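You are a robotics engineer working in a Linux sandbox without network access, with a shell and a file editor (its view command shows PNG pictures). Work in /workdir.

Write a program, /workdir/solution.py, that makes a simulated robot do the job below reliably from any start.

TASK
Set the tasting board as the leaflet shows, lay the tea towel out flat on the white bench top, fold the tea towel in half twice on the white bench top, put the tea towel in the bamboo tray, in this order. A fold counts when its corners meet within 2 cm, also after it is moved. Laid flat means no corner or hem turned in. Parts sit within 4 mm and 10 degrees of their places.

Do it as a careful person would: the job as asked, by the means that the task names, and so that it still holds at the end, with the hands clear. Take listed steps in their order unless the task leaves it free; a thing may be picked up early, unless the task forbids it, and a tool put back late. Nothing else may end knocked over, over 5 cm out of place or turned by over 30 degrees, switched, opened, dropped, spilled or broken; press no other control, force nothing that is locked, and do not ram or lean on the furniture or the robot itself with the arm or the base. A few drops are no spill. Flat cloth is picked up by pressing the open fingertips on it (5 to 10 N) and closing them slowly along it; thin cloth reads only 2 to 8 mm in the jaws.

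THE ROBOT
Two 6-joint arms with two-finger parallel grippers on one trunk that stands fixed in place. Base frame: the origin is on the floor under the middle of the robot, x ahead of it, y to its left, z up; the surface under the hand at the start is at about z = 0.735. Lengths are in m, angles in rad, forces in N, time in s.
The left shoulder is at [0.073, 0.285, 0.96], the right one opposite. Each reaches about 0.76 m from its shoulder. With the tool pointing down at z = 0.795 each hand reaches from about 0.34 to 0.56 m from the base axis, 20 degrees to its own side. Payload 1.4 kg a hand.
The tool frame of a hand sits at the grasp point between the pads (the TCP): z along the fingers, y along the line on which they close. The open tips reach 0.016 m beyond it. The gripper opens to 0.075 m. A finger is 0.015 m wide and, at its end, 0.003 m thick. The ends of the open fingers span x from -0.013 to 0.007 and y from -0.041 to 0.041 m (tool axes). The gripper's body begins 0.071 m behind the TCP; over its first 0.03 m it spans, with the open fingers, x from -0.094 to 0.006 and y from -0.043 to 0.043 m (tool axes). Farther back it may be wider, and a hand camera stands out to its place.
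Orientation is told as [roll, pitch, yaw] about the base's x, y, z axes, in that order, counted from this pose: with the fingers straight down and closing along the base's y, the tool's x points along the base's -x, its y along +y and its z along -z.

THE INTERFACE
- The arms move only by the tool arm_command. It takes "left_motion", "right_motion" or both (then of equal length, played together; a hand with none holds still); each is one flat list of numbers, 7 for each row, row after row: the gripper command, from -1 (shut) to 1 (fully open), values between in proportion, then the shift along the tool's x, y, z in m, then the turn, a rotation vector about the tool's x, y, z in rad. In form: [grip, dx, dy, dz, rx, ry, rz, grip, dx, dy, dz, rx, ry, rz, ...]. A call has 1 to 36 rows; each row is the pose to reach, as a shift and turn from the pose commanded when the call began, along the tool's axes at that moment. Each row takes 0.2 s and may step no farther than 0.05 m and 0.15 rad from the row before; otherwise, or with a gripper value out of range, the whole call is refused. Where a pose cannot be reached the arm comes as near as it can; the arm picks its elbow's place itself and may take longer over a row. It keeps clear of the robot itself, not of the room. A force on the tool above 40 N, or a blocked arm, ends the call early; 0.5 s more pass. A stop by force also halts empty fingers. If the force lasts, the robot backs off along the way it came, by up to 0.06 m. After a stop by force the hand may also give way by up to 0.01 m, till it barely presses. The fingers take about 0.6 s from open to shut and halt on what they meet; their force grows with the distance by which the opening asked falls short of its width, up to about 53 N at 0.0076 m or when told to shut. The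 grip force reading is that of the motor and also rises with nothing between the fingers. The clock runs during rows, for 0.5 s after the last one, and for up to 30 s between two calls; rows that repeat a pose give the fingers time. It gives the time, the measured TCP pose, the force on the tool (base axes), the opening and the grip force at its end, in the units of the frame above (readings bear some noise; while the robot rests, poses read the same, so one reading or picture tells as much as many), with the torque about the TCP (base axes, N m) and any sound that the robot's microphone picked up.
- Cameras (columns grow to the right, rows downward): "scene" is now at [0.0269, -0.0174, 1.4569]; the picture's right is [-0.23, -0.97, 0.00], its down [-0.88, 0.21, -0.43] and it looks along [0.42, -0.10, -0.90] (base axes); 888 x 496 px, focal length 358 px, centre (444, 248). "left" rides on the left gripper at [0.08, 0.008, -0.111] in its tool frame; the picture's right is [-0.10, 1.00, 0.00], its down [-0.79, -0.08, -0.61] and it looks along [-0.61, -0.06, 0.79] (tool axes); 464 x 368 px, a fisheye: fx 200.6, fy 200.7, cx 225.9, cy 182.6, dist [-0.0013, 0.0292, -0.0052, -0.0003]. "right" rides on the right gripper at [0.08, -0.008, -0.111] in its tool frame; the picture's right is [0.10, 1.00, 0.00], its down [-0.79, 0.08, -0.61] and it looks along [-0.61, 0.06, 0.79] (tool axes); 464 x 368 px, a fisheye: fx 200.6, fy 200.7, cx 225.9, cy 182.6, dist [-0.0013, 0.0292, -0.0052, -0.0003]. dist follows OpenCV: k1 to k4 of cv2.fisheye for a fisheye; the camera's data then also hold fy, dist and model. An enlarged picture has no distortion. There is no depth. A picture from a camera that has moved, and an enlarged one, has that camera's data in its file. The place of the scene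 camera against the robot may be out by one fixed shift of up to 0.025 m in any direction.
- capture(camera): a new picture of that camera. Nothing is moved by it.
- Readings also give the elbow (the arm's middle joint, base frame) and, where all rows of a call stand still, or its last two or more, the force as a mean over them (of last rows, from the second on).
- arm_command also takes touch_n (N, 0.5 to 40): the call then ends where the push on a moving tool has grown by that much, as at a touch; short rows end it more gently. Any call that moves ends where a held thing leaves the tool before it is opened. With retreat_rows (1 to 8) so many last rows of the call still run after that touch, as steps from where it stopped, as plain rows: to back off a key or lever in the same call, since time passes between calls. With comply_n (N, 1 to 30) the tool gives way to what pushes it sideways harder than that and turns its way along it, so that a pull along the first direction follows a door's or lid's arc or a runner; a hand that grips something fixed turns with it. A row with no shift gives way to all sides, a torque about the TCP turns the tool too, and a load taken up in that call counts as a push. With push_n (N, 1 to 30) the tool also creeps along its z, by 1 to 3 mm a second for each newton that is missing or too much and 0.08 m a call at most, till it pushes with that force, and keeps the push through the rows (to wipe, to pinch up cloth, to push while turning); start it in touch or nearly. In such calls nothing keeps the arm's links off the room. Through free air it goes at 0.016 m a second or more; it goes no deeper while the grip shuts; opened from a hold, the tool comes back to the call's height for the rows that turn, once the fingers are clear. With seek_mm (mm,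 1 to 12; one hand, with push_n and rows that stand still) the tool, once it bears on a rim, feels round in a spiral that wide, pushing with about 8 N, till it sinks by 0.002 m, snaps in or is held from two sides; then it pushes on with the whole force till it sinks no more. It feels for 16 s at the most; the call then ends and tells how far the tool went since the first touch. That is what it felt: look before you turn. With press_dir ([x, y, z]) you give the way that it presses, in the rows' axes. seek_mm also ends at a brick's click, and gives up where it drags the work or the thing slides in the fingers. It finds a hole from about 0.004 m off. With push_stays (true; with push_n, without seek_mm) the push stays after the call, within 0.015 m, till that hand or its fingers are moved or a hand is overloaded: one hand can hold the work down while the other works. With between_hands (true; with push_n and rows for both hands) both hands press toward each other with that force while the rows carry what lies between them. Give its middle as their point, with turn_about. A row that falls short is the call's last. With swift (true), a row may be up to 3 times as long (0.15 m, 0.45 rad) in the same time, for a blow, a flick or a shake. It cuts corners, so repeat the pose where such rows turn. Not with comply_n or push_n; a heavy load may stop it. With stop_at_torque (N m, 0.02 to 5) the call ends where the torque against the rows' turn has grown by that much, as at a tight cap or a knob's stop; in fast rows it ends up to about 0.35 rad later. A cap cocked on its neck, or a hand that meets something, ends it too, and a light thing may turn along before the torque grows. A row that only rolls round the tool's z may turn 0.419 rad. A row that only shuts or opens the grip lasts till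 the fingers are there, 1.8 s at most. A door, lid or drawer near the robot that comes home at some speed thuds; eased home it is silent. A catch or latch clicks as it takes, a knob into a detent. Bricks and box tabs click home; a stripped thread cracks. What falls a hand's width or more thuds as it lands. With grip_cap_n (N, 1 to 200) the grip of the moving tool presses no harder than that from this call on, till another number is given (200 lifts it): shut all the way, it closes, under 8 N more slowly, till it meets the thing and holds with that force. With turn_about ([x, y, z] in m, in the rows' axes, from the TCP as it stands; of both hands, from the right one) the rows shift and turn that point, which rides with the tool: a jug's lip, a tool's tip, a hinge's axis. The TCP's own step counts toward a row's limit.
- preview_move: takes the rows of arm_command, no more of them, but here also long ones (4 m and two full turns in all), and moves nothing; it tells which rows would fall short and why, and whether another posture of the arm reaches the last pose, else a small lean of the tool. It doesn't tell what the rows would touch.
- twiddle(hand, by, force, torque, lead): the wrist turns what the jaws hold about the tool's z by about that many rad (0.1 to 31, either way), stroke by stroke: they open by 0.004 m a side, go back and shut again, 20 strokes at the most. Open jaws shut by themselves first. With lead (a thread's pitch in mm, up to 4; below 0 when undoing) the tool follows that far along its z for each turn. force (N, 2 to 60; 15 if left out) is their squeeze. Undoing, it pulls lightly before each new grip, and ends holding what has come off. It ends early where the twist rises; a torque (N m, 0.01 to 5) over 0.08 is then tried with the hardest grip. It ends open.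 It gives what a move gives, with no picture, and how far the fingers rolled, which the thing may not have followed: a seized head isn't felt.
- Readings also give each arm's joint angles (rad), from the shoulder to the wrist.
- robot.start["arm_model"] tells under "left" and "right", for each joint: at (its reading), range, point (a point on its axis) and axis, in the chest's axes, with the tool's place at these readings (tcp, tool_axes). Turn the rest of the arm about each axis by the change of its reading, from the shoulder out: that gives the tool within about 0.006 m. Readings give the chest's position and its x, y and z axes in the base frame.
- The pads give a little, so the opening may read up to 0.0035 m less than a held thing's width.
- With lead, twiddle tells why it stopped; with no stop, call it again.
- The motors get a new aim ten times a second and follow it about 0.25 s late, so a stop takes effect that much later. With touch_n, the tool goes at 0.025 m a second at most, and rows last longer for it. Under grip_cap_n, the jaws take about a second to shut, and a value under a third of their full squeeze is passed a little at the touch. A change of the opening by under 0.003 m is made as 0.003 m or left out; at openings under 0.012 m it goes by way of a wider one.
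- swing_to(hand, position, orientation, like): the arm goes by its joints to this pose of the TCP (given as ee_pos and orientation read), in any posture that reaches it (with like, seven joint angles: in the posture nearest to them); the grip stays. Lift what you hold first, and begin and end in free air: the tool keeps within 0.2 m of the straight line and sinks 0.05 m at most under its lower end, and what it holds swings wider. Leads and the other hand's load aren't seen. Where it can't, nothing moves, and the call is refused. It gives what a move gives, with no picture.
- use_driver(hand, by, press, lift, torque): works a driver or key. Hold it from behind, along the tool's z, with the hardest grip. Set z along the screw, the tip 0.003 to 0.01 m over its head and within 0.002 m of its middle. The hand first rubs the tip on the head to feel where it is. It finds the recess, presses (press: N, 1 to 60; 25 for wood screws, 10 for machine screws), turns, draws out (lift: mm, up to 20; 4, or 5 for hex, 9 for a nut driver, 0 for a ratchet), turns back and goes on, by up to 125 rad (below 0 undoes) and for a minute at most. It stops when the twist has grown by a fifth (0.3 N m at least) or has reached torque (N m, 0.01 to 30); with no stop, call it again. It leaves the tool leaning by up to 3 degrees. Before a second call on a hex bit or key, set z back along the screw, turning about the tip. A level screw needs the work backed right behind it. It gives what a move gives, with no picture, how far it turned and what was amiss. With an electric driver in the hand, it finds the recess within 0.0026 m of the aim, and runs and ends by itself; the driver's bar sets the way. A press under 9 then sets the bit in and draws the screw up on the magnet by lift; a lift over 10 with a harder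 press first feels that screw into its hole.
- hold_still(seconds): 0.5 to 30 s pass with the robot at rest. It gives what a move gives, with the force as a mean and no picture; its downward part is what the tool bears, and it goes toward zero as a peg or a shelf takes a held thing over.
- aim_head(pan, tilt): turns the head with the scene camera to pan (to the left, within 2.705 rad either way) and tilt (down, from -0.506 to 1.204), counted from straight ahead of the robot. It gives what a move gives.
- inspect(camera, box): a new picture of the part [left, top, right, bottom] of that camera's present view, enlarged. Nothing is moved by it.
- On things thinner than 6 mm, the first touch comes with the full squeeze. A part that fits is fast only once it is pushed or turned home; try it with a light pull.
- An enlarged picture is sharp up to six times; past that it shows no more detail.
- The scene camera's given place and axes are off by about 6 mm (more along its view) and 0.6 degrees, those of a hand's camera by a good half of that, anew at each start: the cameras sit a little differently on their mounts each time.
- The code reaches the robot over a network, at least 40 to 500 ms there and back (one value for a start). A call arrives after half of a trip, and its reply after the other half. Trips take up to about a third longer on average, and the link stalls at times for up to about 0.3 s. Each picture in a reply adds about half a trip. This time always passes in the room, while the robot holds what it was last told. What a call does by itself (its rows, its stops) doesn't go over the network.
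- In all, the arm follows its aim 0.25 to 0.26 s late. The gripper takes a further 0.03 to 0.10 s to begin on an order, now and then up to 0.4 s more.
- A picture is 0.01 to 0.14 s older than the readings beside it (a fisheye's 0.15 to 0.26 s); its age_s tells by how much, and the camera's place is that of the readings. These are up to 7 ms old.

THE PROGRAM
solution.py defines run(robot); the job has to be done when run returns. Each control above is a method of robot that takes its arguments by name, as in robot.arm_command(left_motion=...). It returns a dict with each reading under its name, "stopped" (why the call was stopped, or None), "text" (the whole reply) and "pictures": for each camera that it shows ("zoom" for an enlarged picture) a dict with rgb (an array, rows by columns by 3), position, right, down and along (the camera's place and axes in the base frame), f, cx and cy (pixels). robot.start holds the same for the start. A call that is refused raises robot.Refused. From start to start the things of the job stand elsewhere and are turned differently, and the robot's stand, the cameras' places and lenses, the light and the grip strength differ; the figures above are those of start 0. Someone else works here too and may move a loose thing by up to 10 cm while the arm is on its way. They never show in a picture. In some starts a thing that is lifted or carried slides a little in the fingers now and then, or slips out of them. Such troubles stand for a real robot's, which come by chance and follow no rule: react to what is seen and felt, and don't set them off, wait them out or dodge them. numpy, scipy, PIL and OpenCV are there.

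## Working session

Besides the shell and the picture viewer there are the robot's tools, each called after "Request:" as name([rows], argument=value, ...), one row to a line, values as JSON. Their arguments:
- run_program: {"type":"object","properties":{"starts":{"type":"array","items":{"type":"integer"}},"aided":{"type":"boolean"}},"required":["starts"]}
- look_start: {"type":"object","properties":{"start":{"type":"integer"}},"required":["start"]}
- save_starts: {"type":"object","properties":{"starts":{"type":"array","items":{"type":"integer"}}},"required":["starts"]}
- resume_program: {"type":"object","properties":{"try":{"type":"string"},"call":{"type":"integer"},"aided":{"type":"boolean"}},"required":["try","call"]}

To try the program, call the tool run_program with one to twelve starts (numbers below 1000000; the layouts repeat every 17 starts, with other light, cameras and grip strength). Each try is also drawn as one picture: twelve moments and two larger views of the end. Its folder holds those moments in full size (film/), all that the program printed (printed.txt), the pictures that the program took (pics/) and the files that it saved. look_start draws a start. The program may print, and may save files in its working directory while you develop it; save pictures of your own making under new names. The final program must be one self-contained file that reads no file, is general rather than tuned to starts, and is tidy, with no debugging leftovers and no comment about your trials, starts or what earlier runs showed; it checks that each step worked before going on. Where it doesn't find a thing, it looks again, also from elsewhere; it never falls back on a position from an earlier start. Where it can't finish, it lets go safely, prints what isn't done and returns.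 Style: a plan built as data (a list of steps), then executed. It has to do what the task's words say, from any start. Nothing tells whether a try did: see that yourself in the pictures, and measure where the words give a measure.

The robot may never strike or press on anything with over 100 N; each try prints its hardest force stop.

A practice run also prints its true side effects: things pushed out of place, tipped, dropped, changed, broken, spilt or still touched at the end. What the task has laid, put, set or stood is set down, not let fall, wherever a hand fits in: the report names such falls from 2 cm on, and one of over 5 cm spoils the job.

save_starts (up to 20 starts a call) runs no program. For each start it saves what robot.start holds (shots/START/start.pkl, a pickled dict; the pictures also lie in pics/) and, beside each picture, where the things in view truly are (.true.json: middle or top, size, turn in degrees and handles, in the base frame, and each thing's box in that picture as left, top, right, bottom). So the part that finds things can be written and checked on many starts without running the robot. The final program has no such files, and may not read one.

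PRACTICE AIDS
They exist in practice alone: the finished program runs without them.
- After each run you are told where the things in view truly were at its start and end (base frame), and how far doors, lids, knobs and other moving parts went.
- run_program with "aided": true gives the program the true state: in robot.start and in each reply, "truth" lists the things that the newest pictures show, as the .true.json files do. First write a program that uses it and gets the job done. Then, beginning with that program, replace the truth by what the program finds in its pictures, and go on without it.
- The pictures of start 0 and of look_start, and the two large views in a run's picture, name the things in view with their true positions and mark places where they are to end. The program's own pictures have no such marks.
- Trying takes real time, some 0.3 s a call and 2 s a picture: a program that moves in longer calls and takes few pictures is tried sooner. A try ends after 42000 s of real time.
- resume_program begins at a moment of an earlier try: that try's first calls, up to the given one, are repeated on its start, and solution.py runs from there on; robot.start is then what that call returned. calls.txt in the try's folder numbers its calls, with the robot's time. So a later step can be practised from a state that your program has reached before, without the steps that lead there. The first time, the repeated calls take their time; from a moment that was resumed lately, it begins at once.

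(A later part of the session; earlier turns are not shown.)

```bash
cd /workdir/src; cat j_towel.py z_plan.py
```

```text
# ---------------------------------------------------------------- spreading, folding and putting away the towel

SQUARE = np.array([[-1, -1], [1, -1], [1, 1], [-1, 1]])  # near right, far right, far left, near left
HEM = 0.008  # how far inside the towel's edge the fingertips stand


def look_at_towel(job, layers=1):
    view = job.survey()
    points = cloth_points(view, job.bench)
    close = job.rig.zoom("scene", view, np.concatenate([points + 0.03 * way for way in (*np.eye(3), *-np.eye(3))]))
    dbg("TRUE", "look")
    return Cloth(close, points, BENCH_Z + 0.001 * layers)


def border_of(corners):
    return np.concatenate([np.linspace(a, b, 6, endpoint=False) for a, b in zip(corners, np.roll(corners, -1, 0))])


def choose_place(job):
    """The pose for the flat towel that has the most room round it and its corners in easy reach."""
    room, half = Room(job.blocks()), TOWEL_SIDE / 2
    rim = border_of(SQUARE * half)
    run_up = np.linspace([half + 0.07, -half], [half + 0.07, half], 6)

    def cost(place):
        border, corners = place(lifted(rim, 0.0)), place(lifted(SQUARE * half, 0.0))
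        reach = norm((corners - [shoulder(hand) for hand in ("right", "right", "left", "left")])[:, :2])
        shortfalls = [0.08 - room.distance(border).min(), 0.04 - room.distance(place(lifted(run_up, 0.0))).min(),
                      0.06 + beyond_edge(job.bench, BENCH_HALF, corners).max(), 0.3 - corners[:, 0].min(),
                      reach.max() - 0.52, 0.1 * abs(place.yaw)]
        return np.maximum(shortfalls, 0) ** 2 @ [1.5, 0.5, 2, 1, 1, 1]

    return min((upright([x, y, BENCH_Z], yaw) for x in np.arange(0.36, 0.52, 0.01) for y in np.arange(-0.2, 0.4, 0.015)
                for yaw in np.arange(-4, 5) * 0.1), key=cost)


def corner_nips(cloth, point, along_edge, along_side):
    """The nips with the outer finger in a corner, from the directions of the edge to be held and of the other one."""
    outer, nips = cloth.inset(point, V["inset"]), []
    side, opening = np.sign(cross(along_edge, along_side)), V["opening"]
    for angle in np.arange(-1, 8) * np.pi / 12 + 0.05:
        inward = heading(bearing(along_edge) + side * angle)
        if cloth.depth_at(outer + np.outer([0.5, 1], opening * inward)).min() > 0.6 * V["inset"]:
            nips.append(Nip(outer + opening / 2 * inward, -inward, opening, 0.9 * abs(angle - V["angle"])))
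    return nips


def pair_worth(cloth, a, b):
    """How likely two corners, b next along the outline from a, are the ends of one hem."""
    apart = norm(a.point - b.point)
    length = min(apart / TOWEL_SIDE, 1.0) if apart < 1.12 * TOWEL_SIDE else 0.3
    return (a.trust + 0.1) * (b.trust + 0.1) * length / (1 + min(cloth.bow(a, b) / 0.04, 1.5))


def choose_corners(job, cloth, doubt):
    """Pinches at the two corners that promise to open the towel most; doubt mixes the choice up."""
    corners = [corner._replace(trust=corner.trust * math.exp(doubt * job.chance.normal())) for corner in cloth.corners()]
    pairs = sorted(itertools.permutations(corners, 2), key=lambda pair: -pair_worth(cloth, *pair))
    best = (0.0, None)
    for a, b in pairs[:14]:
        worth = pair_worth(cloth, a, b)
        if worth < best[0]:
            break
        nips = [corner_nips(cloth, a.point, a.ahead, a.back), corner_nips(cloth, b.point, b.back, b.ahead)]
        for hands, edge in ((("left", "right"), a.point - b.point), (("right", "left"), b.point - a.point)):
            turn = abs(wrap(bearing(edge) - np.pi / 2))
            pinches = plan_pinches(job, dict(zip(hands, nips))) if turn < 1.75 else None
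            merit = worth * np.clip(ease_of(pinches) + 0.5 - 0.25 * turn, 0.05, 1.0)
            if pinches and merit > best[0] and can_pinch(job, pinches):
                best = (merit, pinches, a.trust, b.trust)
    if best[1] is None:
        raise Trouble("no two corners of the towel are in reach")
    dbg("pair", best[0], *best[2:], *[(h, p.nip.spot.round(3).tolist(), round(tool_yaw(p.tool), 2), round(p.ease, 2)) for h, p in best[1].items()])
    return best[1]


def held_edge(points):
    """The middle between the hands' points, and the way from the right one to the left one."""
    return (points["left"] + points["right"]) / 2, (points["left"] - points["right"])[:2]


def side_by_side(middles, edge):
    return {hand: [middle + side / 2 * at(edge, 0) for middle in middles] for hand, side in SIDES.items()}


def lift_by_edge(job, pinches, high, turn):
    """Lifts the held edge till its middle is at a point, turning it on the way; gives the hands' axes there."""
    middle, edge = held_edge({hand: tips_of(job.rig.pose(hand)) for hand in SIDES})
    ways = {hand: [] for hand in SIDES}
    for share, rise in ((0.05, 0.25), (0.25, 0.6), (0.6, 0.9), (1.0, 1.0)):
        spin, point = rot(UP * turn * share), middle + (high - middle) * [share, share, rise]
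        step = along(job, side_by_side([point], spin @ at(edge, 0)), {hand: spin @ pinches[hand].tool.R for hand in SIDES})
        ways = {hand: way + step[hand] for hand, way in ways.items()}
    haul(job, ways)
    return {hand: way[-1].R for hand, way in ways.items()}


def hang_and_lay(job, cloth, pinches):
    """Lifts the towel by two corners, stretches it between them and trails it down onto its place."""
    rig, place = job.rig, job.place
    pinch(job, cloth, pinches, 0.08, inward=V["sweep"])
    middle, edge = held_edge({hand: tips_of(rig.pose(hand)) for hand in SIDES})
    way = place.R[:, 0] * np.sign(cross(edge, cloth.middle - middle[:2]))
    turn = wrap(bearing(place.R[:, 1]) - bearing(edge))
    high = at(place.p, BENCH_Z + 1.08 * TOWEL_SIDE)
    axes, apart = lift_by_edge(job, pinches, high, turn), norm(edge)
    for wanted in np.arange(apart + 0.012, 1.4 * TOWEL_SIDE, 0.02):
        haul(job, along(job, side_by_side([high], wanted * place.R[:, 1]), axes), pace=0.01)
        apart = norm(tips_of(rig.pose("left")) - tips_of(rig.pose("right")))
        dbg("stretch", wanted, apart, rig.width("left"), rig.width("right"))
        if wanted - apart > 0.012:
            break
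    dbg("TRUE", "hung")
    outward = {hand: (rot(UP * turn) @ at(pinches[hand].nip.way, 0))[:2] for hand in SIDES}
    ahead = V["inset"] + V["opening"] * np.clip(np.mean([out @ way[:2] for out in outward.values()]), 0, 1)
    axes = {hand: rot(UP * turn) @ tool_axes(tool_yaw(pinches[hand].tool), 0.1) for hand in SIDES}
    goal = place.p + way * (TOWEL_SIDE / 2 - ahead) + V["height"] * UP
    apart = max(apart - 0.003, 0.16)
    ways = along(job, side_by_side(trail(goal, way, TOWEL_SIDE - ahead, V["drag"]), apart * place.R[:, 1]), axes)
    dbg("lay", way, np.degrees(turn), [[round(float(rig.slack(h, p)), 1) for p in w] for h, w in ways.items()])
    haul(job, {hand: way[:1] for hand, way in ways.items()})
    rig.grip(SIDES, 0.0, rows=3)
    haul(job, {hand: way[1:] for hand, way in ways.items()}, pace=0.025)
    dbg("TRUE", "laid")
    smooth_out(job, outward, V["opening"], V["opening"] / 2 + V["stroke"])


def lies_flat(cloth):
    quad = cloth.quad()
    sides, diagonals = sides_of(quad), norm(quad[:2] - quad[2:])
    dbg("flat?", cloth.area, sides, diagonals, cloth.misses(quad))
    return (np.all(np.abs(sides - TOWEL_SIDE) < 0.03) and np.ptp(sides) < 0.018 and np.ptp(diagonals) < 0.025
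            and cloth.misses(quad).max() < V["miss"] and cloth.area > 0.96 * sides[:2].prod())


def spread(job):
    """Lays the towel out flat."""
    job.survey()
    for hand in SIDES:
        tune(job, hand)
    for attempt in range(12):
        cloth = look_at_towel(job)
        job.place = choose_place(job)
        if next_round(lies_flat(cloth)):
            job.folds = []
            return
        hang_and_lay(job, cloth, choose_corners(job, cloth, 0.1 * min(attempt, 4)))
    raise Trouble("the towel doesn't come out flat")


def crease_pinches(job, ends, opening):
    """Pinches at both ends of a line across the towel, closing across that line."""
    line = unit(ends[1] - ends[0])
    nips = [[Nip(end + side * HEM * line, across(line), opening, 0.0)] for end, side in zip(ends, (1, -1))]
    return max((plan_pinches(job, dict(zip(hands, nips))) for hands in itertools.permutations(SIDES)), key=ease_of)


def plan_lay(job, pinches, ends, length, next_ease):
    """Where to trail the doubled towel down: the middle of its crease, the turn, and the way that the crease goes."""
    room, solid = Room(job.blocks(tray_open=True)), Room(job.blocks())
    start, tall = at(np.mean(ends, 0), BENCH_Z), V["fold_opening"] / 2
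    options = []
    for turn, side, dx, dy in itertools.product(np.arange(-6, 7) * np.pi / 12, (1, -1), (-0.09, -0.06, -0.03, 0), (-0.06, -0.03, 0, 0.03, 0.06)):
        line = rot(UP * turn) @ at(ends[1] - ends[0], 0)
        way, middle = side * at(across(unit(line)), 0), job.place.p + [dx, dy, 0]
        goal = middle + way * length / 2
        corners = np.array([goal - back * way + end * line / 2 for back, end in ((0, -1), (0, 1), (length + 0.04, 1), (length + 0.04, -1))])
        cost = 40 * max(0.04 - solid.distance(border_of(corners)).min(), 0) + 0.1 * abs(turn) + norm(goal - start)
        cost += 40 * max(0.03 + beyond_edge(job.bench, BENCH_HALF, corners).max(), 0)
        options.append((cost, turn, goal - tall * way, way, line, middle))
    best = (6.0, None)
    for cost, turn, goal, way, line, middle in sorted(options, key=lambda option: option[0]):
        spin = rot(UP * turn)
        for point in trail(goal, way, length - tall, V["fold_drag"])[::-5]:
            poses = {}
            for hand, each in pinches.items():
                tips = point + spin @ at(each.nip.spot - start[:2], 0)
                strain, poses[hand] = holding_at(job, room, hand, tips, spin @ each.tool.R, 2 * (best[0] - cost))
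                cost += strain / 2
            if not all(poses.values()) or len(poses) > 1 and arms_gap(poses, HOLDING_BALLS) < 0:
                break
        else:
            cost += 2 * (1 - next_ease(middle[:2], way[:2], unit(line[:2])))
            best = min(best, (cost, (goal, turn, way)), key=lambda option: option[0])
    if best[1] is None:
        raise Trouble("there is no room in reach for folding the towel")
    dbg("lay plan", best[0], best[1][0], np.degrees(best[1][1]), best[1][2])
    return best[1]


def move_held(job, pinches, start, stages):
    """Moves the held towel so that the point start on it goes through stages of a point and a turn."""
    ways = {hand: [] for hand in pinches}
    for point, turn in stages:
        spin = rot(UP * turn)
        step = along(job, {hand: [point + spin @ at(each.nip.spot - start[:2], 0)] for hand, each in pinches.items()},
                     {hand: spin @ each.tool.R for hand, each in pinches.items()})
        ways = {hand: way + step[hand] for hand, way in ways.items()}
    haul(job, ways, pace=0.02)


def lift_and_trail(job, pinches, start, points, turn):
    """Lifts the towel clear, takes it to the first of these points and trails it through the others."""
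    top = at(start, points[0][2])
    move_held(job, pinches, start, [(at(start, z), 0.0) for z in np.linspace(BENCH_Z + 0.04, top[2], 3)])
    dbg("TRUE", "hung")
    for hand in pinches:
        dbg("pic", job.hand_view(hand) and 0)
    move_held(job, pinches, start, [(top + share * (points[0] - top), share * turn) for share in (0.25, 0.5, 0.75, 1.0)])
    job.rig.grip(pinches, 0.0, rows=3)
    move_held(job, pinches, start, [(point, turn) for point in points[1:]])
    dbg("TRUE", "laid")
    for hand in pinches:
        dbg("pic", job.hand_view(hand) and 0)


def fold_by_crease(job, cloth, pinches, ends, layers, next_ease):
    """Lifts the towel by the line of its crease, so that the halves hang together, and trails them down."""
    length, tall = TOWEL_SIDE / 2, V["fold_opening"] / 2
    goal, turn, way = plan_lay(job, pinches, ends, length, next_ease)
    pinch(job, cloth, pinches, 0.2, layers)
    lift_and_trail(job, pinches, np.mean(ends, 0), trail(goal + V["fold_height"] * UP, way, length - tall, V["fold_drag"]), turn)
    release(job, {hand: (tall + V["fold_slide"]) * way for hand in pinches}, 0.024)
    job.folds = [(rot(UP * turn) @ at(fold, 0))[:2] for fold in job.folds] + [-way[:2]]


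def midlines(quad):
    """The two lines that halve a rectangle, the shorter first."""
    middles = (quad + np.roll(quad, -1, 0)) / 2
    return sorted((middles[0::2], middles[1::2]), key=lambda ends: norm(ends[0] - ends[1]))


def second_pinches(job, ends, loose):
    if V["share"] is None:
        return crease_pinches(job, ends, V["second_opening"])
    line = unit(ends[1] - ends[0])
    spot = np.mean(ends, 0) + (V["share"] - 0.5) * norm(ends[1] - ends[0]) * line * np.sign(line @ loose)
    return max((plan_pinches(job, {hand: [Nip(spot, across(line), V["second_opening"], 0.0)]}) for hand in SIDES), key=ease_of)


def fold_once(job):
    cloth = look_at_towel(job)
    job.place = job.place or choose_place(job)
    V.update(force=V["first_force"], fold_opening=V["first_opening"])
    pinches, ends = max(((crease_pinches(job, ends, V["fold_opening"]), ends) for ends in midlines(cloth.quad())), key=lambda option: ease_of(option[0]))
    if not pinches:
        raise Trouble("the towel's sides are out of reach")

    def next_ease(middle, way, line):
        return ease_of(second_pinches(job, [middle + side * TOWEL_SIDE / 4 * way for side in (1, -1)], -way))

    job.folds = []
    fold_by_crease(job, cloth, pinches, ends, 1, next_ease)
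    cloth = look_at_towel(job, 2)
    dbg("FOLD1", sides_of(cloth.quad()), sides_of(cloth.box()), cloth.misses(cloth.quad()))


def stack_pinches(job, middle, out):
    """A pinch at the middle of the folded towel's edge, closing along that edge."""
    spot = middle - V["stack_inset"] * out
    return plan_pinches(job, {"left": [Nip(spot, across(out), V["stack_opening"], 0.0)]})


def fold_again(job):
    cloth = look_at_towel(job, 2)
    V.update(force=V["second_force"], fold_opening=V["second_opening"])
    ends = midlines(cloth.quad())[0]
    pinches = second_pinches(job, ends, job.folds[0])
    if not pinches:
        raise Trouble("the towel's middle is out of reach")

    def next_ease(middle, way, line):
        return ease_of(stack_pinches(job, middle + way * TOWEL_SIDE / 4, way))

    fold_by_crease(job, cloth, pinches, ends, 2, next_ease)
    cloth = look_at_towel(job, 4)
    dbg("FOLD2", sides_of(cloth.quad()), sides_of(cloth.box()), cloth.misses(cloth.quad()))


def put_in_tray(job):
    """Takes the towel by its last crease and trails it down into the tray."""
    cloth, hand = look_at_towel(job, 4), "left"
    V.update(force=V["stack_force"])
    quad = cloth.quad()
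    middles = (quad + np.roll(quad, -1, 0)) / 2
    crease = np.argmin(middles @ job.folds[-1])
    out = -across(unit(quad[(crease + 1) % 4] - quad[crease]))
    pinches = stack_pinches(job, middles[crease], out)
    if not pinches:
        raise Trouble("the folded towel is out of reach")
    start, room, options = pinches[hand].nip.spot, Room(job.blocks(tray_open=True)), []
    length = (start - middles[crease - 2]) @ out
    for quarter in range(4):
        way = heading(job.tray.yaw + quarter * np.pi / 2)
        turn = wrap(bearing(way) - bearing(out))
        goal = at(job.tray.p[:2] + (start - quad.mean(0)) @ out * way, TRAY_FLOOR_Z + 0.006)
        points, R = trail(goal, way, length, V["stack_drag"]), rot(UP * turn) @ pinches[hand].tool.R
        points[0][2] += 0.025
        strain = sum(holding_at(job, room, hand, point, R)[0] for point in points[::5])
        options.append((strain + 0.3 * abs(turn), points, turn, way))
    _, points, turn, way = min(options, key=lambda option: option[0])
    pinch(job, cloth, pinches, 0.15, 4)
    lift_and_trail(job, pinches, start, points, turn)
    if V["stack_smooth"]:
        rig = job.rig
        rig.move({hand: [rig.pose(hand).shifted(UP * (TRAY_FLOOR_Z + 0.004 - tips_of(rig.pose(hand))[2]))]}, pace=0.005, force=-4 * UP)
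        sweep(rig, {hand: np.zeros(2)}, V["stack_opening"], 4)
        lift_off(job, pinches)
    else:
        release(job, {hand: np.zeros(2)}, V["stack_opening"])
    look_at_towel(job, 4)


def put_cloth_down(job, hands):
    """Lowers whatever these hands still hold of the towel onto the bench, and lets it go."""
    rig = job.rig
    holding = [hand for hand in hands if rig.width(hand) > 0.35 * LAYER and rig.pose(hand).p[2] > BENCH_Z + 0.05]
    if len(holding) == 1:
        empty = OTHER[holding[0]]
        rig.grip([empty], 0.036)
        rig.move({empty: way_round(rig, empty, rig.pose(empty), parked(empty))})
    if holding:
        tips = {hand: tips_of(rig.pose(hand)) for hand in holding}
        middle = sum(tips.values()) / len(tips)
        over = at(job.place.p + 0.07 * job.place.R[:, 0], max(middle[2], BENCH_Z + 0.1))
        down = at(job.place.p - 0.1 * job.place.R[:, 0], BENCH_Z + 0.025)
        points = {hand: [p + at(tip - middle, 0) for p in (over, (over + down) / 2, down)] for hand, tip in tips.items()}
        rig.move(along(job, points, {hand: tool_axes(tool_yaw(rig.pose(hand)), 0.1) for hand in holding}))
    release(job, {hand: np.zeros(2) for hand in holding or hands}, 0.036)
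# ---------------------------------------------------------------- the plan

def get_ready(job):
    with contextlib.suppress(Trouble, AttributeError):
        job.rig.call("aim_head", pan=0.0, tilt=1.05)
    job.survey()


def finish(job):
    job.park()


def let_go_safely(job):
    """Sets down what the hands hold and lifts them clear."""
    rig = job.rig
    shut = [hand for hand in SIDES if hand not in job.held and rig.width(hand) < 0.02]
    if job.place and shut:
        put_cloth_down(job, shut)
    for hand in SIDES:
        if hand in job.held and rig.width(hand) > job.held[hand].kind.width - 0.008:
            kind, held = job.held[hand]
            now = rig.pose(hand) @ held
            spots = [p for p in free_spots(job, kind) if rig.slack(hand, tool_for(job, hand, Pose(p, now.R))) > 0.3]
            stand_on_bench(job, hand, upright(min(spots, key=lambda p: norm(p - now.p), default=at(now.p, BENCH_Z)), now.yaw))
        job.held.pop(hand, None)
        if rig.pose(hand).p[2] < 0.885:
            rig.grip([hand], min(max(rig.width(hand) + 0.01, rig.opening[hand]), FULL_OPENING))
            rig.move({hand: job.rising(hand)})


Step = namedtuple("Step", "name action arguments tries")
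PLAN = [
    Step("look the bench over", get_ready, (), 3),
    *(Step(f"put the {seat.name} in its place", place_part, (seat,), 6) for seat in SEATS),
    Step("lay the towel out flat", spread, (), 3),
    Step("fold the towel in half", fold_once, (), 2),
    Step("fold the towel in half again", fold_again, (), 2),
    Step("put the towel in the tray", put_in_tray, (), 2),
    Step("take the hands clear", finish, (), 2),
]


def carry_out(job, step):
    for _ in range(step.tries):
        try:
            step.action(job, *step.arguments)
            return True
        except Trouble as trouble:
            print(f"{step.name}: {trouble}")
            with contextlib.suppress(Trouble):
                let_go_safely(job)
    return False


def run(robot):
    job = Job(robot)
    for number, step in enumerate(PLAN):
        dbg("STEP", step.name)
        if not carry_out(job, step):
            print("Not done:", "; ".join(left.name for left in PLAN[number:]))
            return
    print("Done.")
```

```bash
cd /workdir/src; cat f_world.py d_things.py
```

```text
# ---------------------------------------------------------------- what is where

BRISK = {"pace": 0.044, "turn": 0.135}


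def parked(hand):
    return Pose(np.array([0.06, 0.56 * SIDES[hand], 0.97]), tool_axes(1.5 * SIDES[hand]))


def part_blocks(part):
    pose, kind = upright(part.pose.p, part.pose.yaw), part.kind
    base = pose.p[2]
    if kind is LID:
        return [Block(pose, np.zeros(2), kind.radius, base + 0.013), Block(pose, np.zeros(2), 0.007, base + kind.height)]
    blocks = [Block(pose, np.zeros(2), kind.radius, base + kind.height)]
    if kind is POT:
        blocks.append(Block(pose, np.array([0.048, 0.0]), 0.005, base + 0.045))
    return blocks


class Job:
    """The robot and what is known of the bench."""

    def __init__(self, robot):
        self.rig = Rig(robot)
        self.bench = self.board = self.leaflet = self.tray = None
        self.placed = {}  # by seat name: the part's pose in the board's axes
        self.loose, self.cloth_blocks = [], []
        self.held = {}  # by hand: the part in it, posed in the tool's axes
        self.tuned = set()  # the hands whose cameras have been set against their fingers
        self.sighted = set()  # the hands that have been set right by the board or the tray
        self.failed = []  # ways of taking hold that came to nothing
        self.place = None  # where the towel is laid out; x points away from the robot
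        self.folds = []  # for each fold, the way from its crease to the loose edges
        self.chance = np.random.default_rng(0)

    def blocks(self, without=None, tray_open=False):
        blocks = [*ROBOT_BLOCKS, Block(self.board, BOARD_HALF, 0.0, BOARD_Z)]
        if self.leaflet:
            blocks.append(self.leaflet)
        if self.tray and tray_open:
            wall = upright([TRAY_HALF[0] - 0.004, 0, 0])
            blocks += [Block(self.tray @ upright([0, 0, 0], side * np.pi / 2) @ wall, np.array([0.004, TRAY_HALF[1]]), 0.0,
                             TRAY_RIM_Z) for side in range(4)]
        elif self.tray:
            blocks.append(Block(self.tray, TRAY_HALF, 0.0, TRAY_RIM_Z))
        return blocks + [block for part in self.on_board() + self.loose if part is not without
                         for block in part_blocks(part)]

    def on_board(self):
        return [Part(seat.kind, self.board @ self.placed[seat.name]) for seat in SEATS if seat.name in self.placed]

    def in_open(self, point, margin):
        """Whether a point is on the bench, and neither on nor behind the leaflet."""
        behind = self.leaflet and beyond_edge(self.leaflet.pose @ upright([0.3, 0, 0]),
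                                              self.leaflet.half + [0.31, 0.1], point) < 0
        return beyond_edge(self.bench, BENCH_HALF, point) < -margin and not behind

    def over(self, hand, pose, z, least=0.05):
        """A pose at a height over another, drawn in till it is in reach and clear of the leaflet."""
        pose, balls = drawn_in(self.rig, hand, pose.at_height(z), least), hand_balls(0.05)
        for _ in range(20 if self.leaflet else 0):
            if Room([self.leaflet]).gap(pose, balls) < 0.02:
                pose = pose.shifted(-0.005 * at(heading(facing_out(hand, pose.p)), 0))
        return pose

    def rising(self, hand):
        """The way that lifts an empty hand well over the things on the bench."""
        pose = self.rig.pose(hand)
        return [self.over(hand, pose, z) for z in (0.83, 0.9) if z > pose.p[2] + 0.015] or [pose]

    def park(self):
        """Takes both arms out of the scene camera's view."""
        rig = self.rig
        hands = [hand for hand in SIDES if norm(rig.pose(hand).p - parked(hand).p) > 0.05]
        for hand in [hand for hand in hands if not rig.elbow_up(hand)]:
            rig.swing(hand, parked(hand))
            hands.remove(hand)
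        ways = {hand: self.rising(hand) for hand in hands}
        if ways:
            rig.move({hand: way + way_round(rig, hand, way[-1], parked(hand)) for hand, way in ways.items()}, **BRISK)

    def way_to(self, hand, pose):
        """The way of an empty hand to well over a pose."""
        up = self.rising(hand)
        return up + way_round(self.rig, hand, up[-1], self.over(hand, pose, max(pose.p[2], 0.9), 0.3))

    def parted(self, poses):
        """Poses of the hands, moved aside toward their shoulders as far as it takes for them to rise and turn freely."""
        balls, room = hand_balls(0.04), Room(self.blocks())
        for _ in range(15 if len(poses) > 1 else 0):
            if arms_gap(poses, balls) > 0.06:
                break
            steps = {hand: pose.shifted(0.01 * at(unit((shoulder(hand) - pose.p)[:2] + [0.25, 0]), 0))
                     for hand, pose in poses.items()}
            poses = {hand: step if room.gap(step, balls) > 0.015 and self.rig.slack(hand, step) > 0.02 else poses[hand]
                     for hand, step in steps.items()}
        return poses

    def come_to(self, goals, opening):
        """Brings empty hands down to poses from above."""
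        rig, aside = self.rig, self.parted(goals)
        rig.move({hand: self.way_to(hand, pose) for hand, pose in aside.items()}, opening, **BRISK)
        rig.move({hand: [self.over(hand, pose, max(pose.p[2], 0.84), 0.02), pose] + [goals[hand]] * (aside is not goals)
                  for hand, pose in aside.items()})

    def survey(self):
        """Looks the bench over with the arms out of the way; gives the picture."""
        rig = self.rig
        self.park()
        view = rig.look("scene")
        if self.tray is None:
            tray, score = find_tray(view, WORK_MIDDLE, 0.75, [])
            self.tray = levelled(tray, BENCH_Z) if score > 0.75 else None
        board, close = board_in_scene(rig, view, self.tray)
        if self.board is None:
            rig.shift_camera("scene", [view, close], UP * (BOARD_Z - board.p[2]))
            board = board.at_height(BOARD_Z)
            self.bench = find_bench(view, robot_mask(rig, view))
            self.placed = {seat.name: seat.place for seat in seats_filled(close, board)}
        else:
            board = Pose(close.on_level(close.project(board.p), BOARD_Z), board.R)
        self.board = levelled(board, BOARD_Z)
        self.leaflet = find_leaflet(view, self.bench, self.board) or self.leaflet
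        others = [block for block in (Block(self.board, BOARD_HALF, 0.0, BOARD_Z), self.leaflet) if block]
        tray, score = find_tray(view, WORK_MIDDLE, 0.75, others)
        if score > 0.55:
            self.tray = levelled(tray, BENCH_Z)
        self.cloth_blocks = self.heap_blocks(view)
        self.loose = self.loose_parts(view) if len(self.placed) < len(SEATS) else []
        dbg("survey", self.board.p, np.degrees(self.board.yaw), list(self.placed), *[(p.kind.name, p.pose.p.round(3).tolist()) for p in self.loose])
        return view

    def heap_blocks(self, view):
        """Posts that stand for the crumpled towel."""
        chart = Chart(WORK_MIDDLE, 0.6, 0.005, BENCH_Z + 0.01)
        cloth = (chart.draw(view, is_cloth(view)) > 0.5) & (beyond_edge(self.bench, BENCH_HALF, chart.points) < -0.02)
        depth = ndimage.distance_transform_edt(opened(cloth, 1))[::4, ::4] * chart.cell
        return [Block(upright(point), np.zeros(2), 0.011, BENCH_Z + min(0.02 + inset, 0.055))
                for point, inset in zip(chart.points[::4, ::4][depth > 0], depth[depth > 0])]

    def loose_parts(self, view):
        parts = []
        for kind in (POT, LID, CUP):
            for spot in spots_of(kind, view, WORK_MIDDLE, 0.75):
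                taken = any(norm(spot - part.pose.p[:2]) < 0.033 for part in self.on_board() + parts)
                if taken or not self.in_open(spot, 0.005):
                    continue
                base = BOARD_Z - 0.002 if beyond_edge(self.board, BOARD_HALF, spot) < 0 else BENCH_Z
                middle = view.on_level(view.project(at(spot, BENCH_Z + 0.7 * kind.height)), base + 0.7 * kind.height)
                close = self.rig.zoom("scene", view, middle + 0.065 * np.concatenate([np.eye(3), -np.eye(3)]))
                fit = fit_part(kind.edges, close, upright(at(middle, base)), [0.005, 0.005, 0.0005], 0.01)
                if fit.share > 0.5:
                    pose = spout_turn(close, fit.pose, np.arange(-3.1, 3.2, 0.1)) if kind is POT else fit.pose
                    parts.append(Part(kind, levelled(pose, base)))
                else:
                    dbg("not a", kind.name, spot, fit.share)
        return parts

    def hand_view(self, hand):
        """A picture by a hand's camera, whose place is set against the fingertips at the first chance."""
        rig = self.rig
        view = rig.look(hand)
        if hand not in self.tuned and hand not in self.held and rig.width(hand) > 0.03:
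            tool = rig.pose(hand)
            fit = fit_pose([view], lambda eye, reach: finger_edges(rig.width(hand)), tool,
                           [0.004, 0.004, 0.004, 0, 0, 0], [0.006, 0.004, 0.002, 0.001])
            dbg("fingers", hand, tool.inverse()(fit.pose.p), fit.share)
            if fit.share > 0.7:
                rig.shift_camera(hand, [view], tool.p - fit.pose.p)
                self.tuned.add(hand)
        return view

    def finger_mask(self, hand, view):
        tool = self.rig.pose(hand)
        return view.covered([tool(cloud) for cloud in finger_clouds(self.rig.width(hand))], 2).astype(np.float32)

    def sight_board(self, hand, view, parts=()):
        """Sets a hand right by the board as its camera sees it; True if the board is not where it was."""
        hidden = np.maximum(not_board(view), view.covered([part.pose(part.kind.body) for part in parts], 3))
        seen = sight_slab(view, self.board, BOARD_HALF, board_edges, hidden)
        moved = norm(seen.p - self.board.p) > 0.035 or abs(wrap(seen.yaw - self.board.yaw)) > 0.17
        if moved:
            self.board = levelled(seen, BOARD_Z)
        self.rig.register(hand, [view], seen, self.board)
        self.sighted.add(hand)
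        return moved

    def sight_tray(self, hand, view):
        """Sets a hand right by the tray as its camera sees it."""
        rim = self.tray.at_height(TRAY_RIM_Z)
        seen = sight_slab(view, rim, TRAY_HALF, tray_edges, not_board(view))
        if norm(seen.p - rim.p) > 0.04:
            raise Trouble("the tray isn't where it was")
        self.rig.register(hand, [view], seen, rim)
        self.sighted.add(hand)


def sight_slab(view, guess, half, edges, hidden):
    """The pose of the board or the tray in a picture by a hand's camera."""
    def fitted(start, reaches):
        return fit_pose([view], edges, start, [0.012, 0.012, 0.008, 0.04, 0.04, 0.08],
                        [*reaches, 0.006, 0.003, 0.002, 0.001], [hidden])

    fit = fitted(guess, [])
    if fit.share < 0.75:
        chart = Chart(guess.p, 0.27, 0.004, guess.p[2])
        rough, _ = find_slab(chart, wood_evidence(view, chart), half, guess.yaw + np.arange(-0.6, 0.61, 0.06))
        fit = max(fit, *(fitted(start, reaches) for start in (guess, rough) for reaches in ([0.012], [0.02, 0.012])),
                  key=lambda f: f.share)
    dbg("slab seen", (fit.pose.p - guess.p) * 1e3, np.degrees(rotvec(fit.pose.R @ guess.R.T)), fit.share)
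    if fit.share < 0.5:
        raise Trouble("the hand's camera doesn't show the board or the tray clearly")
    return fit.pose
# ---------------------------------------------------------------- the things

# The board's own axes: origin in the middle of its top, the cup row on the -y side.
BOARD_HALF, BOARD_THICK, SEAT_DEPTH = np.array([0.1, 0.075]), 0.016, 0.005
BOARD_Z = BENCH_Z + BOARD_THICK
POT_SEAT = np.array([0.0, 0.036])
CUP_SEATS = np.array([[-0.0673, -0.0405], [0.0, -0.0405], [0.0673, -0.0405]])
POT_SEAT_RADIUS, CUP_SEAT_RADIUS = 0.0228, 0.0158
TRAY_HALF, TRAY_RIM_Z, TRAY_FLOOR_Z = np.array([0.1075, 0.1075]), BENCH_Z + 0.022, BENCH_Z + 0.004
BENCH_HALF = np.array([0.36, 0.6])


def slab_edges(eye, half, thick, corner=0.006, measure="warm"):
    """The outline of a slab whose top is at its origin."""
    edges = []
    for axis, sign in itertools.product((0, 1), (-1, 1)):
        out = sign * np.eye(3)[axis]
        along = np.cross(UP, out)
        foot = -thick if eye @ out > half[axis] else 0.0
        run = np.linspace(-1, 1, 30)[:, None] * (half[1 - axis] - corner)
        edges.append(Edge(out * half[axis] + run * along + UP * foot,
                          np.tile(along, (30, 1)), np.tile(out, (30, 1)), measure, 0.03))
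    return edges


def board_edges(eye, reach):
    edges = slab_edges(eye, BOARD_HALF, BOARD_THICK)
    if reach < 0.005:
        edges.append(ring(POT_SEAT_RADIUS, 0.0, "-light", 0.012, POT_SEAT))
        edges += [ring(CUP_SEAT_RADIUS, 0.0, "-light", 0.012, seat, 36) for seat in CUP_SEATS]
    return edges


def tray_edges(eye, reach):
    return slab_edges(eye, TRAY_HALF, TRAY_RIM_Z - BENCH_Z, 0.02)


def bench_edges(eye, reach):
    """The bench's outline; for the finer fits only its near part, which the camera sees best."""
    edges = slab_edges(eye, BENCH_HALF, 0.025, 0.02, "-green")
    return edges if reach > 0.035 else [part_of(edge, norm((edge.points - eye)[:, :2]) < 0.8) for edge in edges
                                        if norm((edge.points - eye)[:, :2]).min() < 0.8]


def turned(profile):
    """Points on the round body with this profile of (radius, height), given in mm."""
    circle = heading(np.arange(90) * 2 * np.pi / 90)
    return np.concatenate([lifted(circle * r / 1000, z / 1000) for r, z in profile])


def tube(knots):
    """Balls (x, y, z, radius) along a line of (x, z, radius), given in mm."""
    knots = np.array(knots) / 1000
    steps = np.linspace(0, len(knots) - 1, 4 * len(knots))
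    x, z, radius = (np.interp(steps, np.arange(len(knots)), column) for column in knots.T)
    return np.stack([x, 0 * x, z, radius], 1)


# A part's own axes: origin in the middle of its foot; the pot's spout points along -x.
CUP_BODY = turned([(14.5, 0), (22, 18), (24.3, 26), (25, 35)])
POT_BODY = turned([(21.4, 0), (27, 14), (29, 21), (29, 33), (26.3, 42), (21.1, 48)])
LID_BODY = turned([(16.6, 0), (22, 7), (22, 9.3), (6.5, 25), (3, 27)])
POT_LIMBS = np.concatenate([
    tube([(28, 39.5, 3.2), (39.7, 41, 3.2), (46, 37, 3.2), (47.8, 29, 3.2), (46, 23, 3.2), (41.6, 20.3, 3.2), (30, 19, 3.2)]),
    tube([(-29, 20.5, 5.5), (-41.7, 26, 4.5), (-46, 33, 4), (-49.3, 41, 3.2)])])
CUP_MOUTH, POT_MOUTH = 0.0225, 0.0191


def cup_edges(eye, reach):
    return [ring(CUP_MOUTH, 0.0334, "glaze", 0.012, count=96)]


def pot_edges(eye, reach):
    edges = [silhouette(eye, POT_BODY, "red", 0.04)]
    if reach < 0.005:
        edges.append(ring(POT_MOUTH, 0.048, "-light", 0.012))
    return edges


def lid_edges(eye, reach):
    return [silhouette(eye, LID_BODY, "red", 0.04)]


def seated_pot_edges(eye, reach):
    return [part_of(edge, edge.points[:, 2] > 0.01) for edge in pot_edges(eye, reach)]


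def seated_lid_edges(eye, reach):
    """The far side of the lid's outline, and the dark band round its rim on the near side."""
    far, band, toward = lid_edges(eye, reach)[0], ring(0.022, 0.0093, "light", 0.015), at(unit(eye[:2]), 0)
    return [part_of(far, far.outward @ toward < 0), part_of(band, band.outward @ toward > 0.3)]


# held_at: the height at which the pads hold it; sunk: how far up the fingers that lies from their tips.
# drop, play: how deep its seat is, and how far off the middle it still goes in.
Kind = namedtuple("Kind", "name body edges seated_edges radius height width held_at sunk drop play")
CUP = Kind("cup", CUP_BODY, cup_edges, cup_edges, 0.025, 0.035, 0.049, 0.028, 0.009, SEAT_DEPTH, 0.0011)
POT = Kind("teapot", POT_BODY, pot_edges, seated_pot_edges, 0.029, 0.048, 0.057, 0.027, 0.011, SEAT_DEPTH, 0.0011)
LID = Kind("lid", LID_BODY, lid_edges, seated_lid_edges, 0.022, 0.027, 0.0125, 0.022, 0.005, 0.007, 0.0016)


def finger_clouds(opening):
    """Points round each finger, in the tool's axes."""
    cloud = np.array([(x, opening / 2 + y, TIP - back) for back in (0.0, 0.06)
                      for x in (0.0065, -0.0065 - back) for y in (0.0, 0.0034 + 0.17 * back)])
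    return [cloud, cloud * [1, -1, 1]]


def finger_edges(opening):
    """The two edges that taper toward each fingertip, in the tool's axes."""
    back, edges = np.linspace(0.002, 0.017, 16)[:, None], []
    for side in (-1, 1):
        for start, way, outward in (([-0.0065, 0.0004, TIP], [-1, 0, -1], -1), ([0.0065, 0.0034, TIP], [0, 0.17, -1], 1)):
            start, way = (start + np.array([0, opening / 2, 0])) * [1, side, 1], np.array(way) * [1, side, 1]
            edges.append(Edge(start + back * way, np.tile(unit(way), (16, 1)),
                              np.tile([0, side * outward, 0], (16, 1)), "-light", 0.05))
    return edges
```

```bash
cd /workdir/dev; cat x2.py variants.py raw.py brief.sh lib.py; cat mock4.py; ls ../runs | tail -40
```

```text
import os
START=int(os.getcwd().rsplit('start',1)[1].split('_')[0]) if 'start' in os.getcwd() else 0
H=np.pi/2
V=dict(force=7.0,rows=12,aim=0.005,inset=0.010,opening=0.048,angle=0,sweep=1.0,drag=0.07,height=0.004,press=5.0,back=0.004,stroke=0.008,miss=0.008,
  first_opening=0.055,first_force=7.0,fold_opening=0.055,fold_drag=0.05,fold_height=0.003,fold_slide=0.005,second_opening=0.07,second_force=7.0,share=0.5,
  stack_inset=0.014,stack_opening=0.07,stack_force=7.0,stack_drag=0.025,stack_smooth=True,tea=True,least=8,most=11)
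exec(open('/workdir/dev/variants.py').read())
V.update(VARIANTS.get(START,{}))
_R=dict(n=0,rng=np.random.default_rng(START))
def next_round(flat):
    n=_R['n']; _R['n']+=1
    if flat and n>=V['least'] or n>=V['most']: return True
    if ROUNDS:
        k=(START+n*3)%len(ROUNDS); V.update(ROUNDS[k]); dbg('ROUND',k,ROUNDS[k])
    return False
def main(robot):
    job=Job(robot); dbg('V',START,V)
    for step in PLAN:
        if step.action is place_part and not V['tea']: continue
        dbg('STEP',step.name)
        ok=carry_out(job,step._replace(tries=12) if step.action is spread else step._replace(tries=3) if step.tries==2 else step)
        t=_towel()
        if t and step.action in (spread,fold_once,fold_again,put_in_tray):
            C=np.array(t['own_corners']); print(step.action.__name__,ok,t.get('lies_open'),(np.sort(norm(C[:,None]-C)[np.triu_indices(4,1)])*1000).round().astype(int))
        if not ok and step.action is not place_part: break
def _r(angle,opening,sweep): return dict(angle=angle,opening=opening,sweep=sweep)
ROUNDS=[_r(0,.042,1),_r(0,.052,1),_r(H/2,.042,1),_r(H/2,.052,1),_r(H/4,.048,1),_r(0,.048,0),_r(H/2,.048,0),_r(H/2,.062,1)]
VARIANTS={
 1:dict(),
 2:dict(share=0.15,first_opening=0.048,second_opening=0.06),
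 3:dict(second_force=12,stack_force=12,stack_smooth=False),
 4:dict(second_opening=0.055,stack_opening=0.055,first_opening=0.065),
 5:dict(share=0.35,first_opening=0.045,stack_smooth=False),
 6:dict(share=0.6,second_force=12,stack_force=4),
 7:dict(second_force=4,stack_force=4,fold_slide=0.02),
 10:dict(share=0.45,second_opening=0.048,stack_inset=0.025),
 11:dict(second_opening=0.06,second_force=12,stack_opening=0.06,fold_height=0.01),
 13:dict(share=0.4,second_force=16,stack_force=16,fold_slide=-0.01),
 14:dict(share=0.25,first_opening=0.048,stack_inset=0.008),
 15:dict(second_opening=0.074,stack_opening=0.074,first_opening=0.06),
}
VARIANTS={k+187:v for k,v in VARIANTS.items()}
from lib import *
# raw.py cols width run:n,n   pictures cropped to the towel, true corners as small dots
ims=[]; W=int(sys.argv[2])
for a in sys.argv[3:]:
    run,ns=a.split(':'); V=views(run+'*')
    for n in ns.split(','):
        k=min(V,key=lambda k:abs(k-int(n))); e=V[k]; v=view_of(e); im=np.clip(v.rgb[...,::-1]*300,0,255).astype(np.uint8)
        px=np.argwhere(blobs(opened(is_cloth(v),2),50)[0]); lo,hi=px.min(0),px.max(0); c=(lo+hi)/2; r=(hi-lo).max()/2+12; s=W/2/r
        M=np.array([[s,0,W/2-s*c[1]],[0,s,W/2-s*c[0]]]); im=cv2.warpAffine(im,M,(W,W),flags=cv2.INTER_CUBIC)
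        t=[x for x in e['truth'] or [] if x['name']=='tea towel' and 'own_corners' in x]
        if t:
            for i,p in enumerate(v.project(t[0]['own_corners'])):
                p=M@[*p,1]
                if np.abs(p).max()<3000: cv2.circle(im,(int(p[0]),int(p[1])),2,(0,0,255),-1); cv2.putText(im,'ABCD'[i],(int(p[0])+4,int(p[1])-4),0,.45,(0,0,255),1)
        cv2.putText(im,f"{run} {k} {e['cam']}",(3,14),0,.55,(0,0,255),1); ims.append(im)
mont(ims,'../pics/a.png',int(sys.argv[1]),1)
#!/bin/bash
grep -E "TRUE|STEP|axes|STOP|Trace|Error" ../runs/$1*/dbg.txt | sed -e 's/TRUE //' -e 's/, / /g' | awk '{$2="";print}' | cut -c1-170
grep " pic " ../runs/$1*/dbg.txt | awk '{printf "%s%s ",$1,substr($4,1,1)}'; echo
import glob as _g
def dbg(*a): print('   #',*[np.round(x,4) if isinstance(x,(float,np.ndarray,np.floating)) else x for x in a])
for _f in sorted(_g.glob('/workdir/src/*.py')):
    exec(compile(open(_f).read(),_f,'exec'))
import pickle,sys,glob
sys.path.insert(0,'/workdir')
from mont import mont
np.set_printoptions(precision=4,suppress=True,linewidth=170)
def bgr(v): return np.clip(v.rgb[...,::-1]*200,0,255).astype(np.uint8).copy()
def dots(im,uv,c=(0,0,255),r=1):
    for p in np.asarray(uv).reshape(-1,2):
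        if np.all(np.abs(p)<5000): cv2.circle(im,(int(round(p[0]*16)),int(round(p[1]*16))),int(r*16),c,-1,cv2.LINE_AA,4)
    return im
def tr(e,name): return [t for t in e['truth'] if t['name']==name and 'centre' in t]
def views(run):
    V=pickle.load(open(glob.glob(f'/workdir/runs/{run}')[0]+'/views.pkl','rb')); return {e['n']:e for e in V}
def view_of(e):
    p=dict(e['pic']); p['rgb']=cv2.imdecode(p['rgb'],-1); v=View(p,e['white']); v.pose=Pose(*e['pose']); return v
import mock,lib,sys
from mock import *
lib.dbg=lambda *a:None; lib._towel=lambda:None
src=open('x5.py').read()
for s in [int(a) for a in sys.argv[2:]]:
  for run in [int(a) for a in sys.argv[1].split(',')]:
    exec(src.replace("H=np.pi",f"RUN={run};H=np.pi"),lib.__dict__); W=lib.V
    rb,job=setup(s%17); job.park(); job.place=P=choose_place(job); print(s,run,P.p[:2],round(P.yaw,1),end=' ')
    job.rig.zoom=job.rig.look=lambda *a:None
    h=TOWEL_SIDE/2; rect=lambda x0,x1,y0,y1:synth(P(lifted([[x0,y0],[x1,y0],[x1,y1],[x0,y1]],0))[:,:2])
    def seq(c): lib.look_at_towel=lambda job,l=1:(job.park(),c)[1]
    seq(rect(-h,h,-h,h)); trial('f1',rb,lib.fold1,job); print([p.R[:,2].round(2) for p in getattr(job,'grasp',{}).values()],end=' ')
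    if job.folds:
        x=W['f1']['goal']-P.p[0]-0.025*job.folds[0][0]; x=sorted([x,x+h*job.folds[0][0]]); seq(rect(*x,-h,h)); trial('f2',rb,lib.fold2,job); print([p.R[:,2].round(2) for p in job.grasp.values()],end=' ')
    if len(job.folds)==2: trial('tray',rb,lib.tray,job)
    print()
016_start177
016_start180
016_start181
016_start183
016_start184
016_start185
017_start188
017_start189
017_start190
017_start191
017_start192
017_start193
017_start194
017_start197
017_start198
017_start200
017_start201
017_start202
018_start188
018_start189
018_start190
018_start191
018_start192
018_start193
018_start194
018_start197
018_start198
018_start200
018_start201
018_start202
019_start198
020_start184
021_start198
022_start198
023_start198
024_start198
025_start198
026_start198
027_start184
028_start184
```

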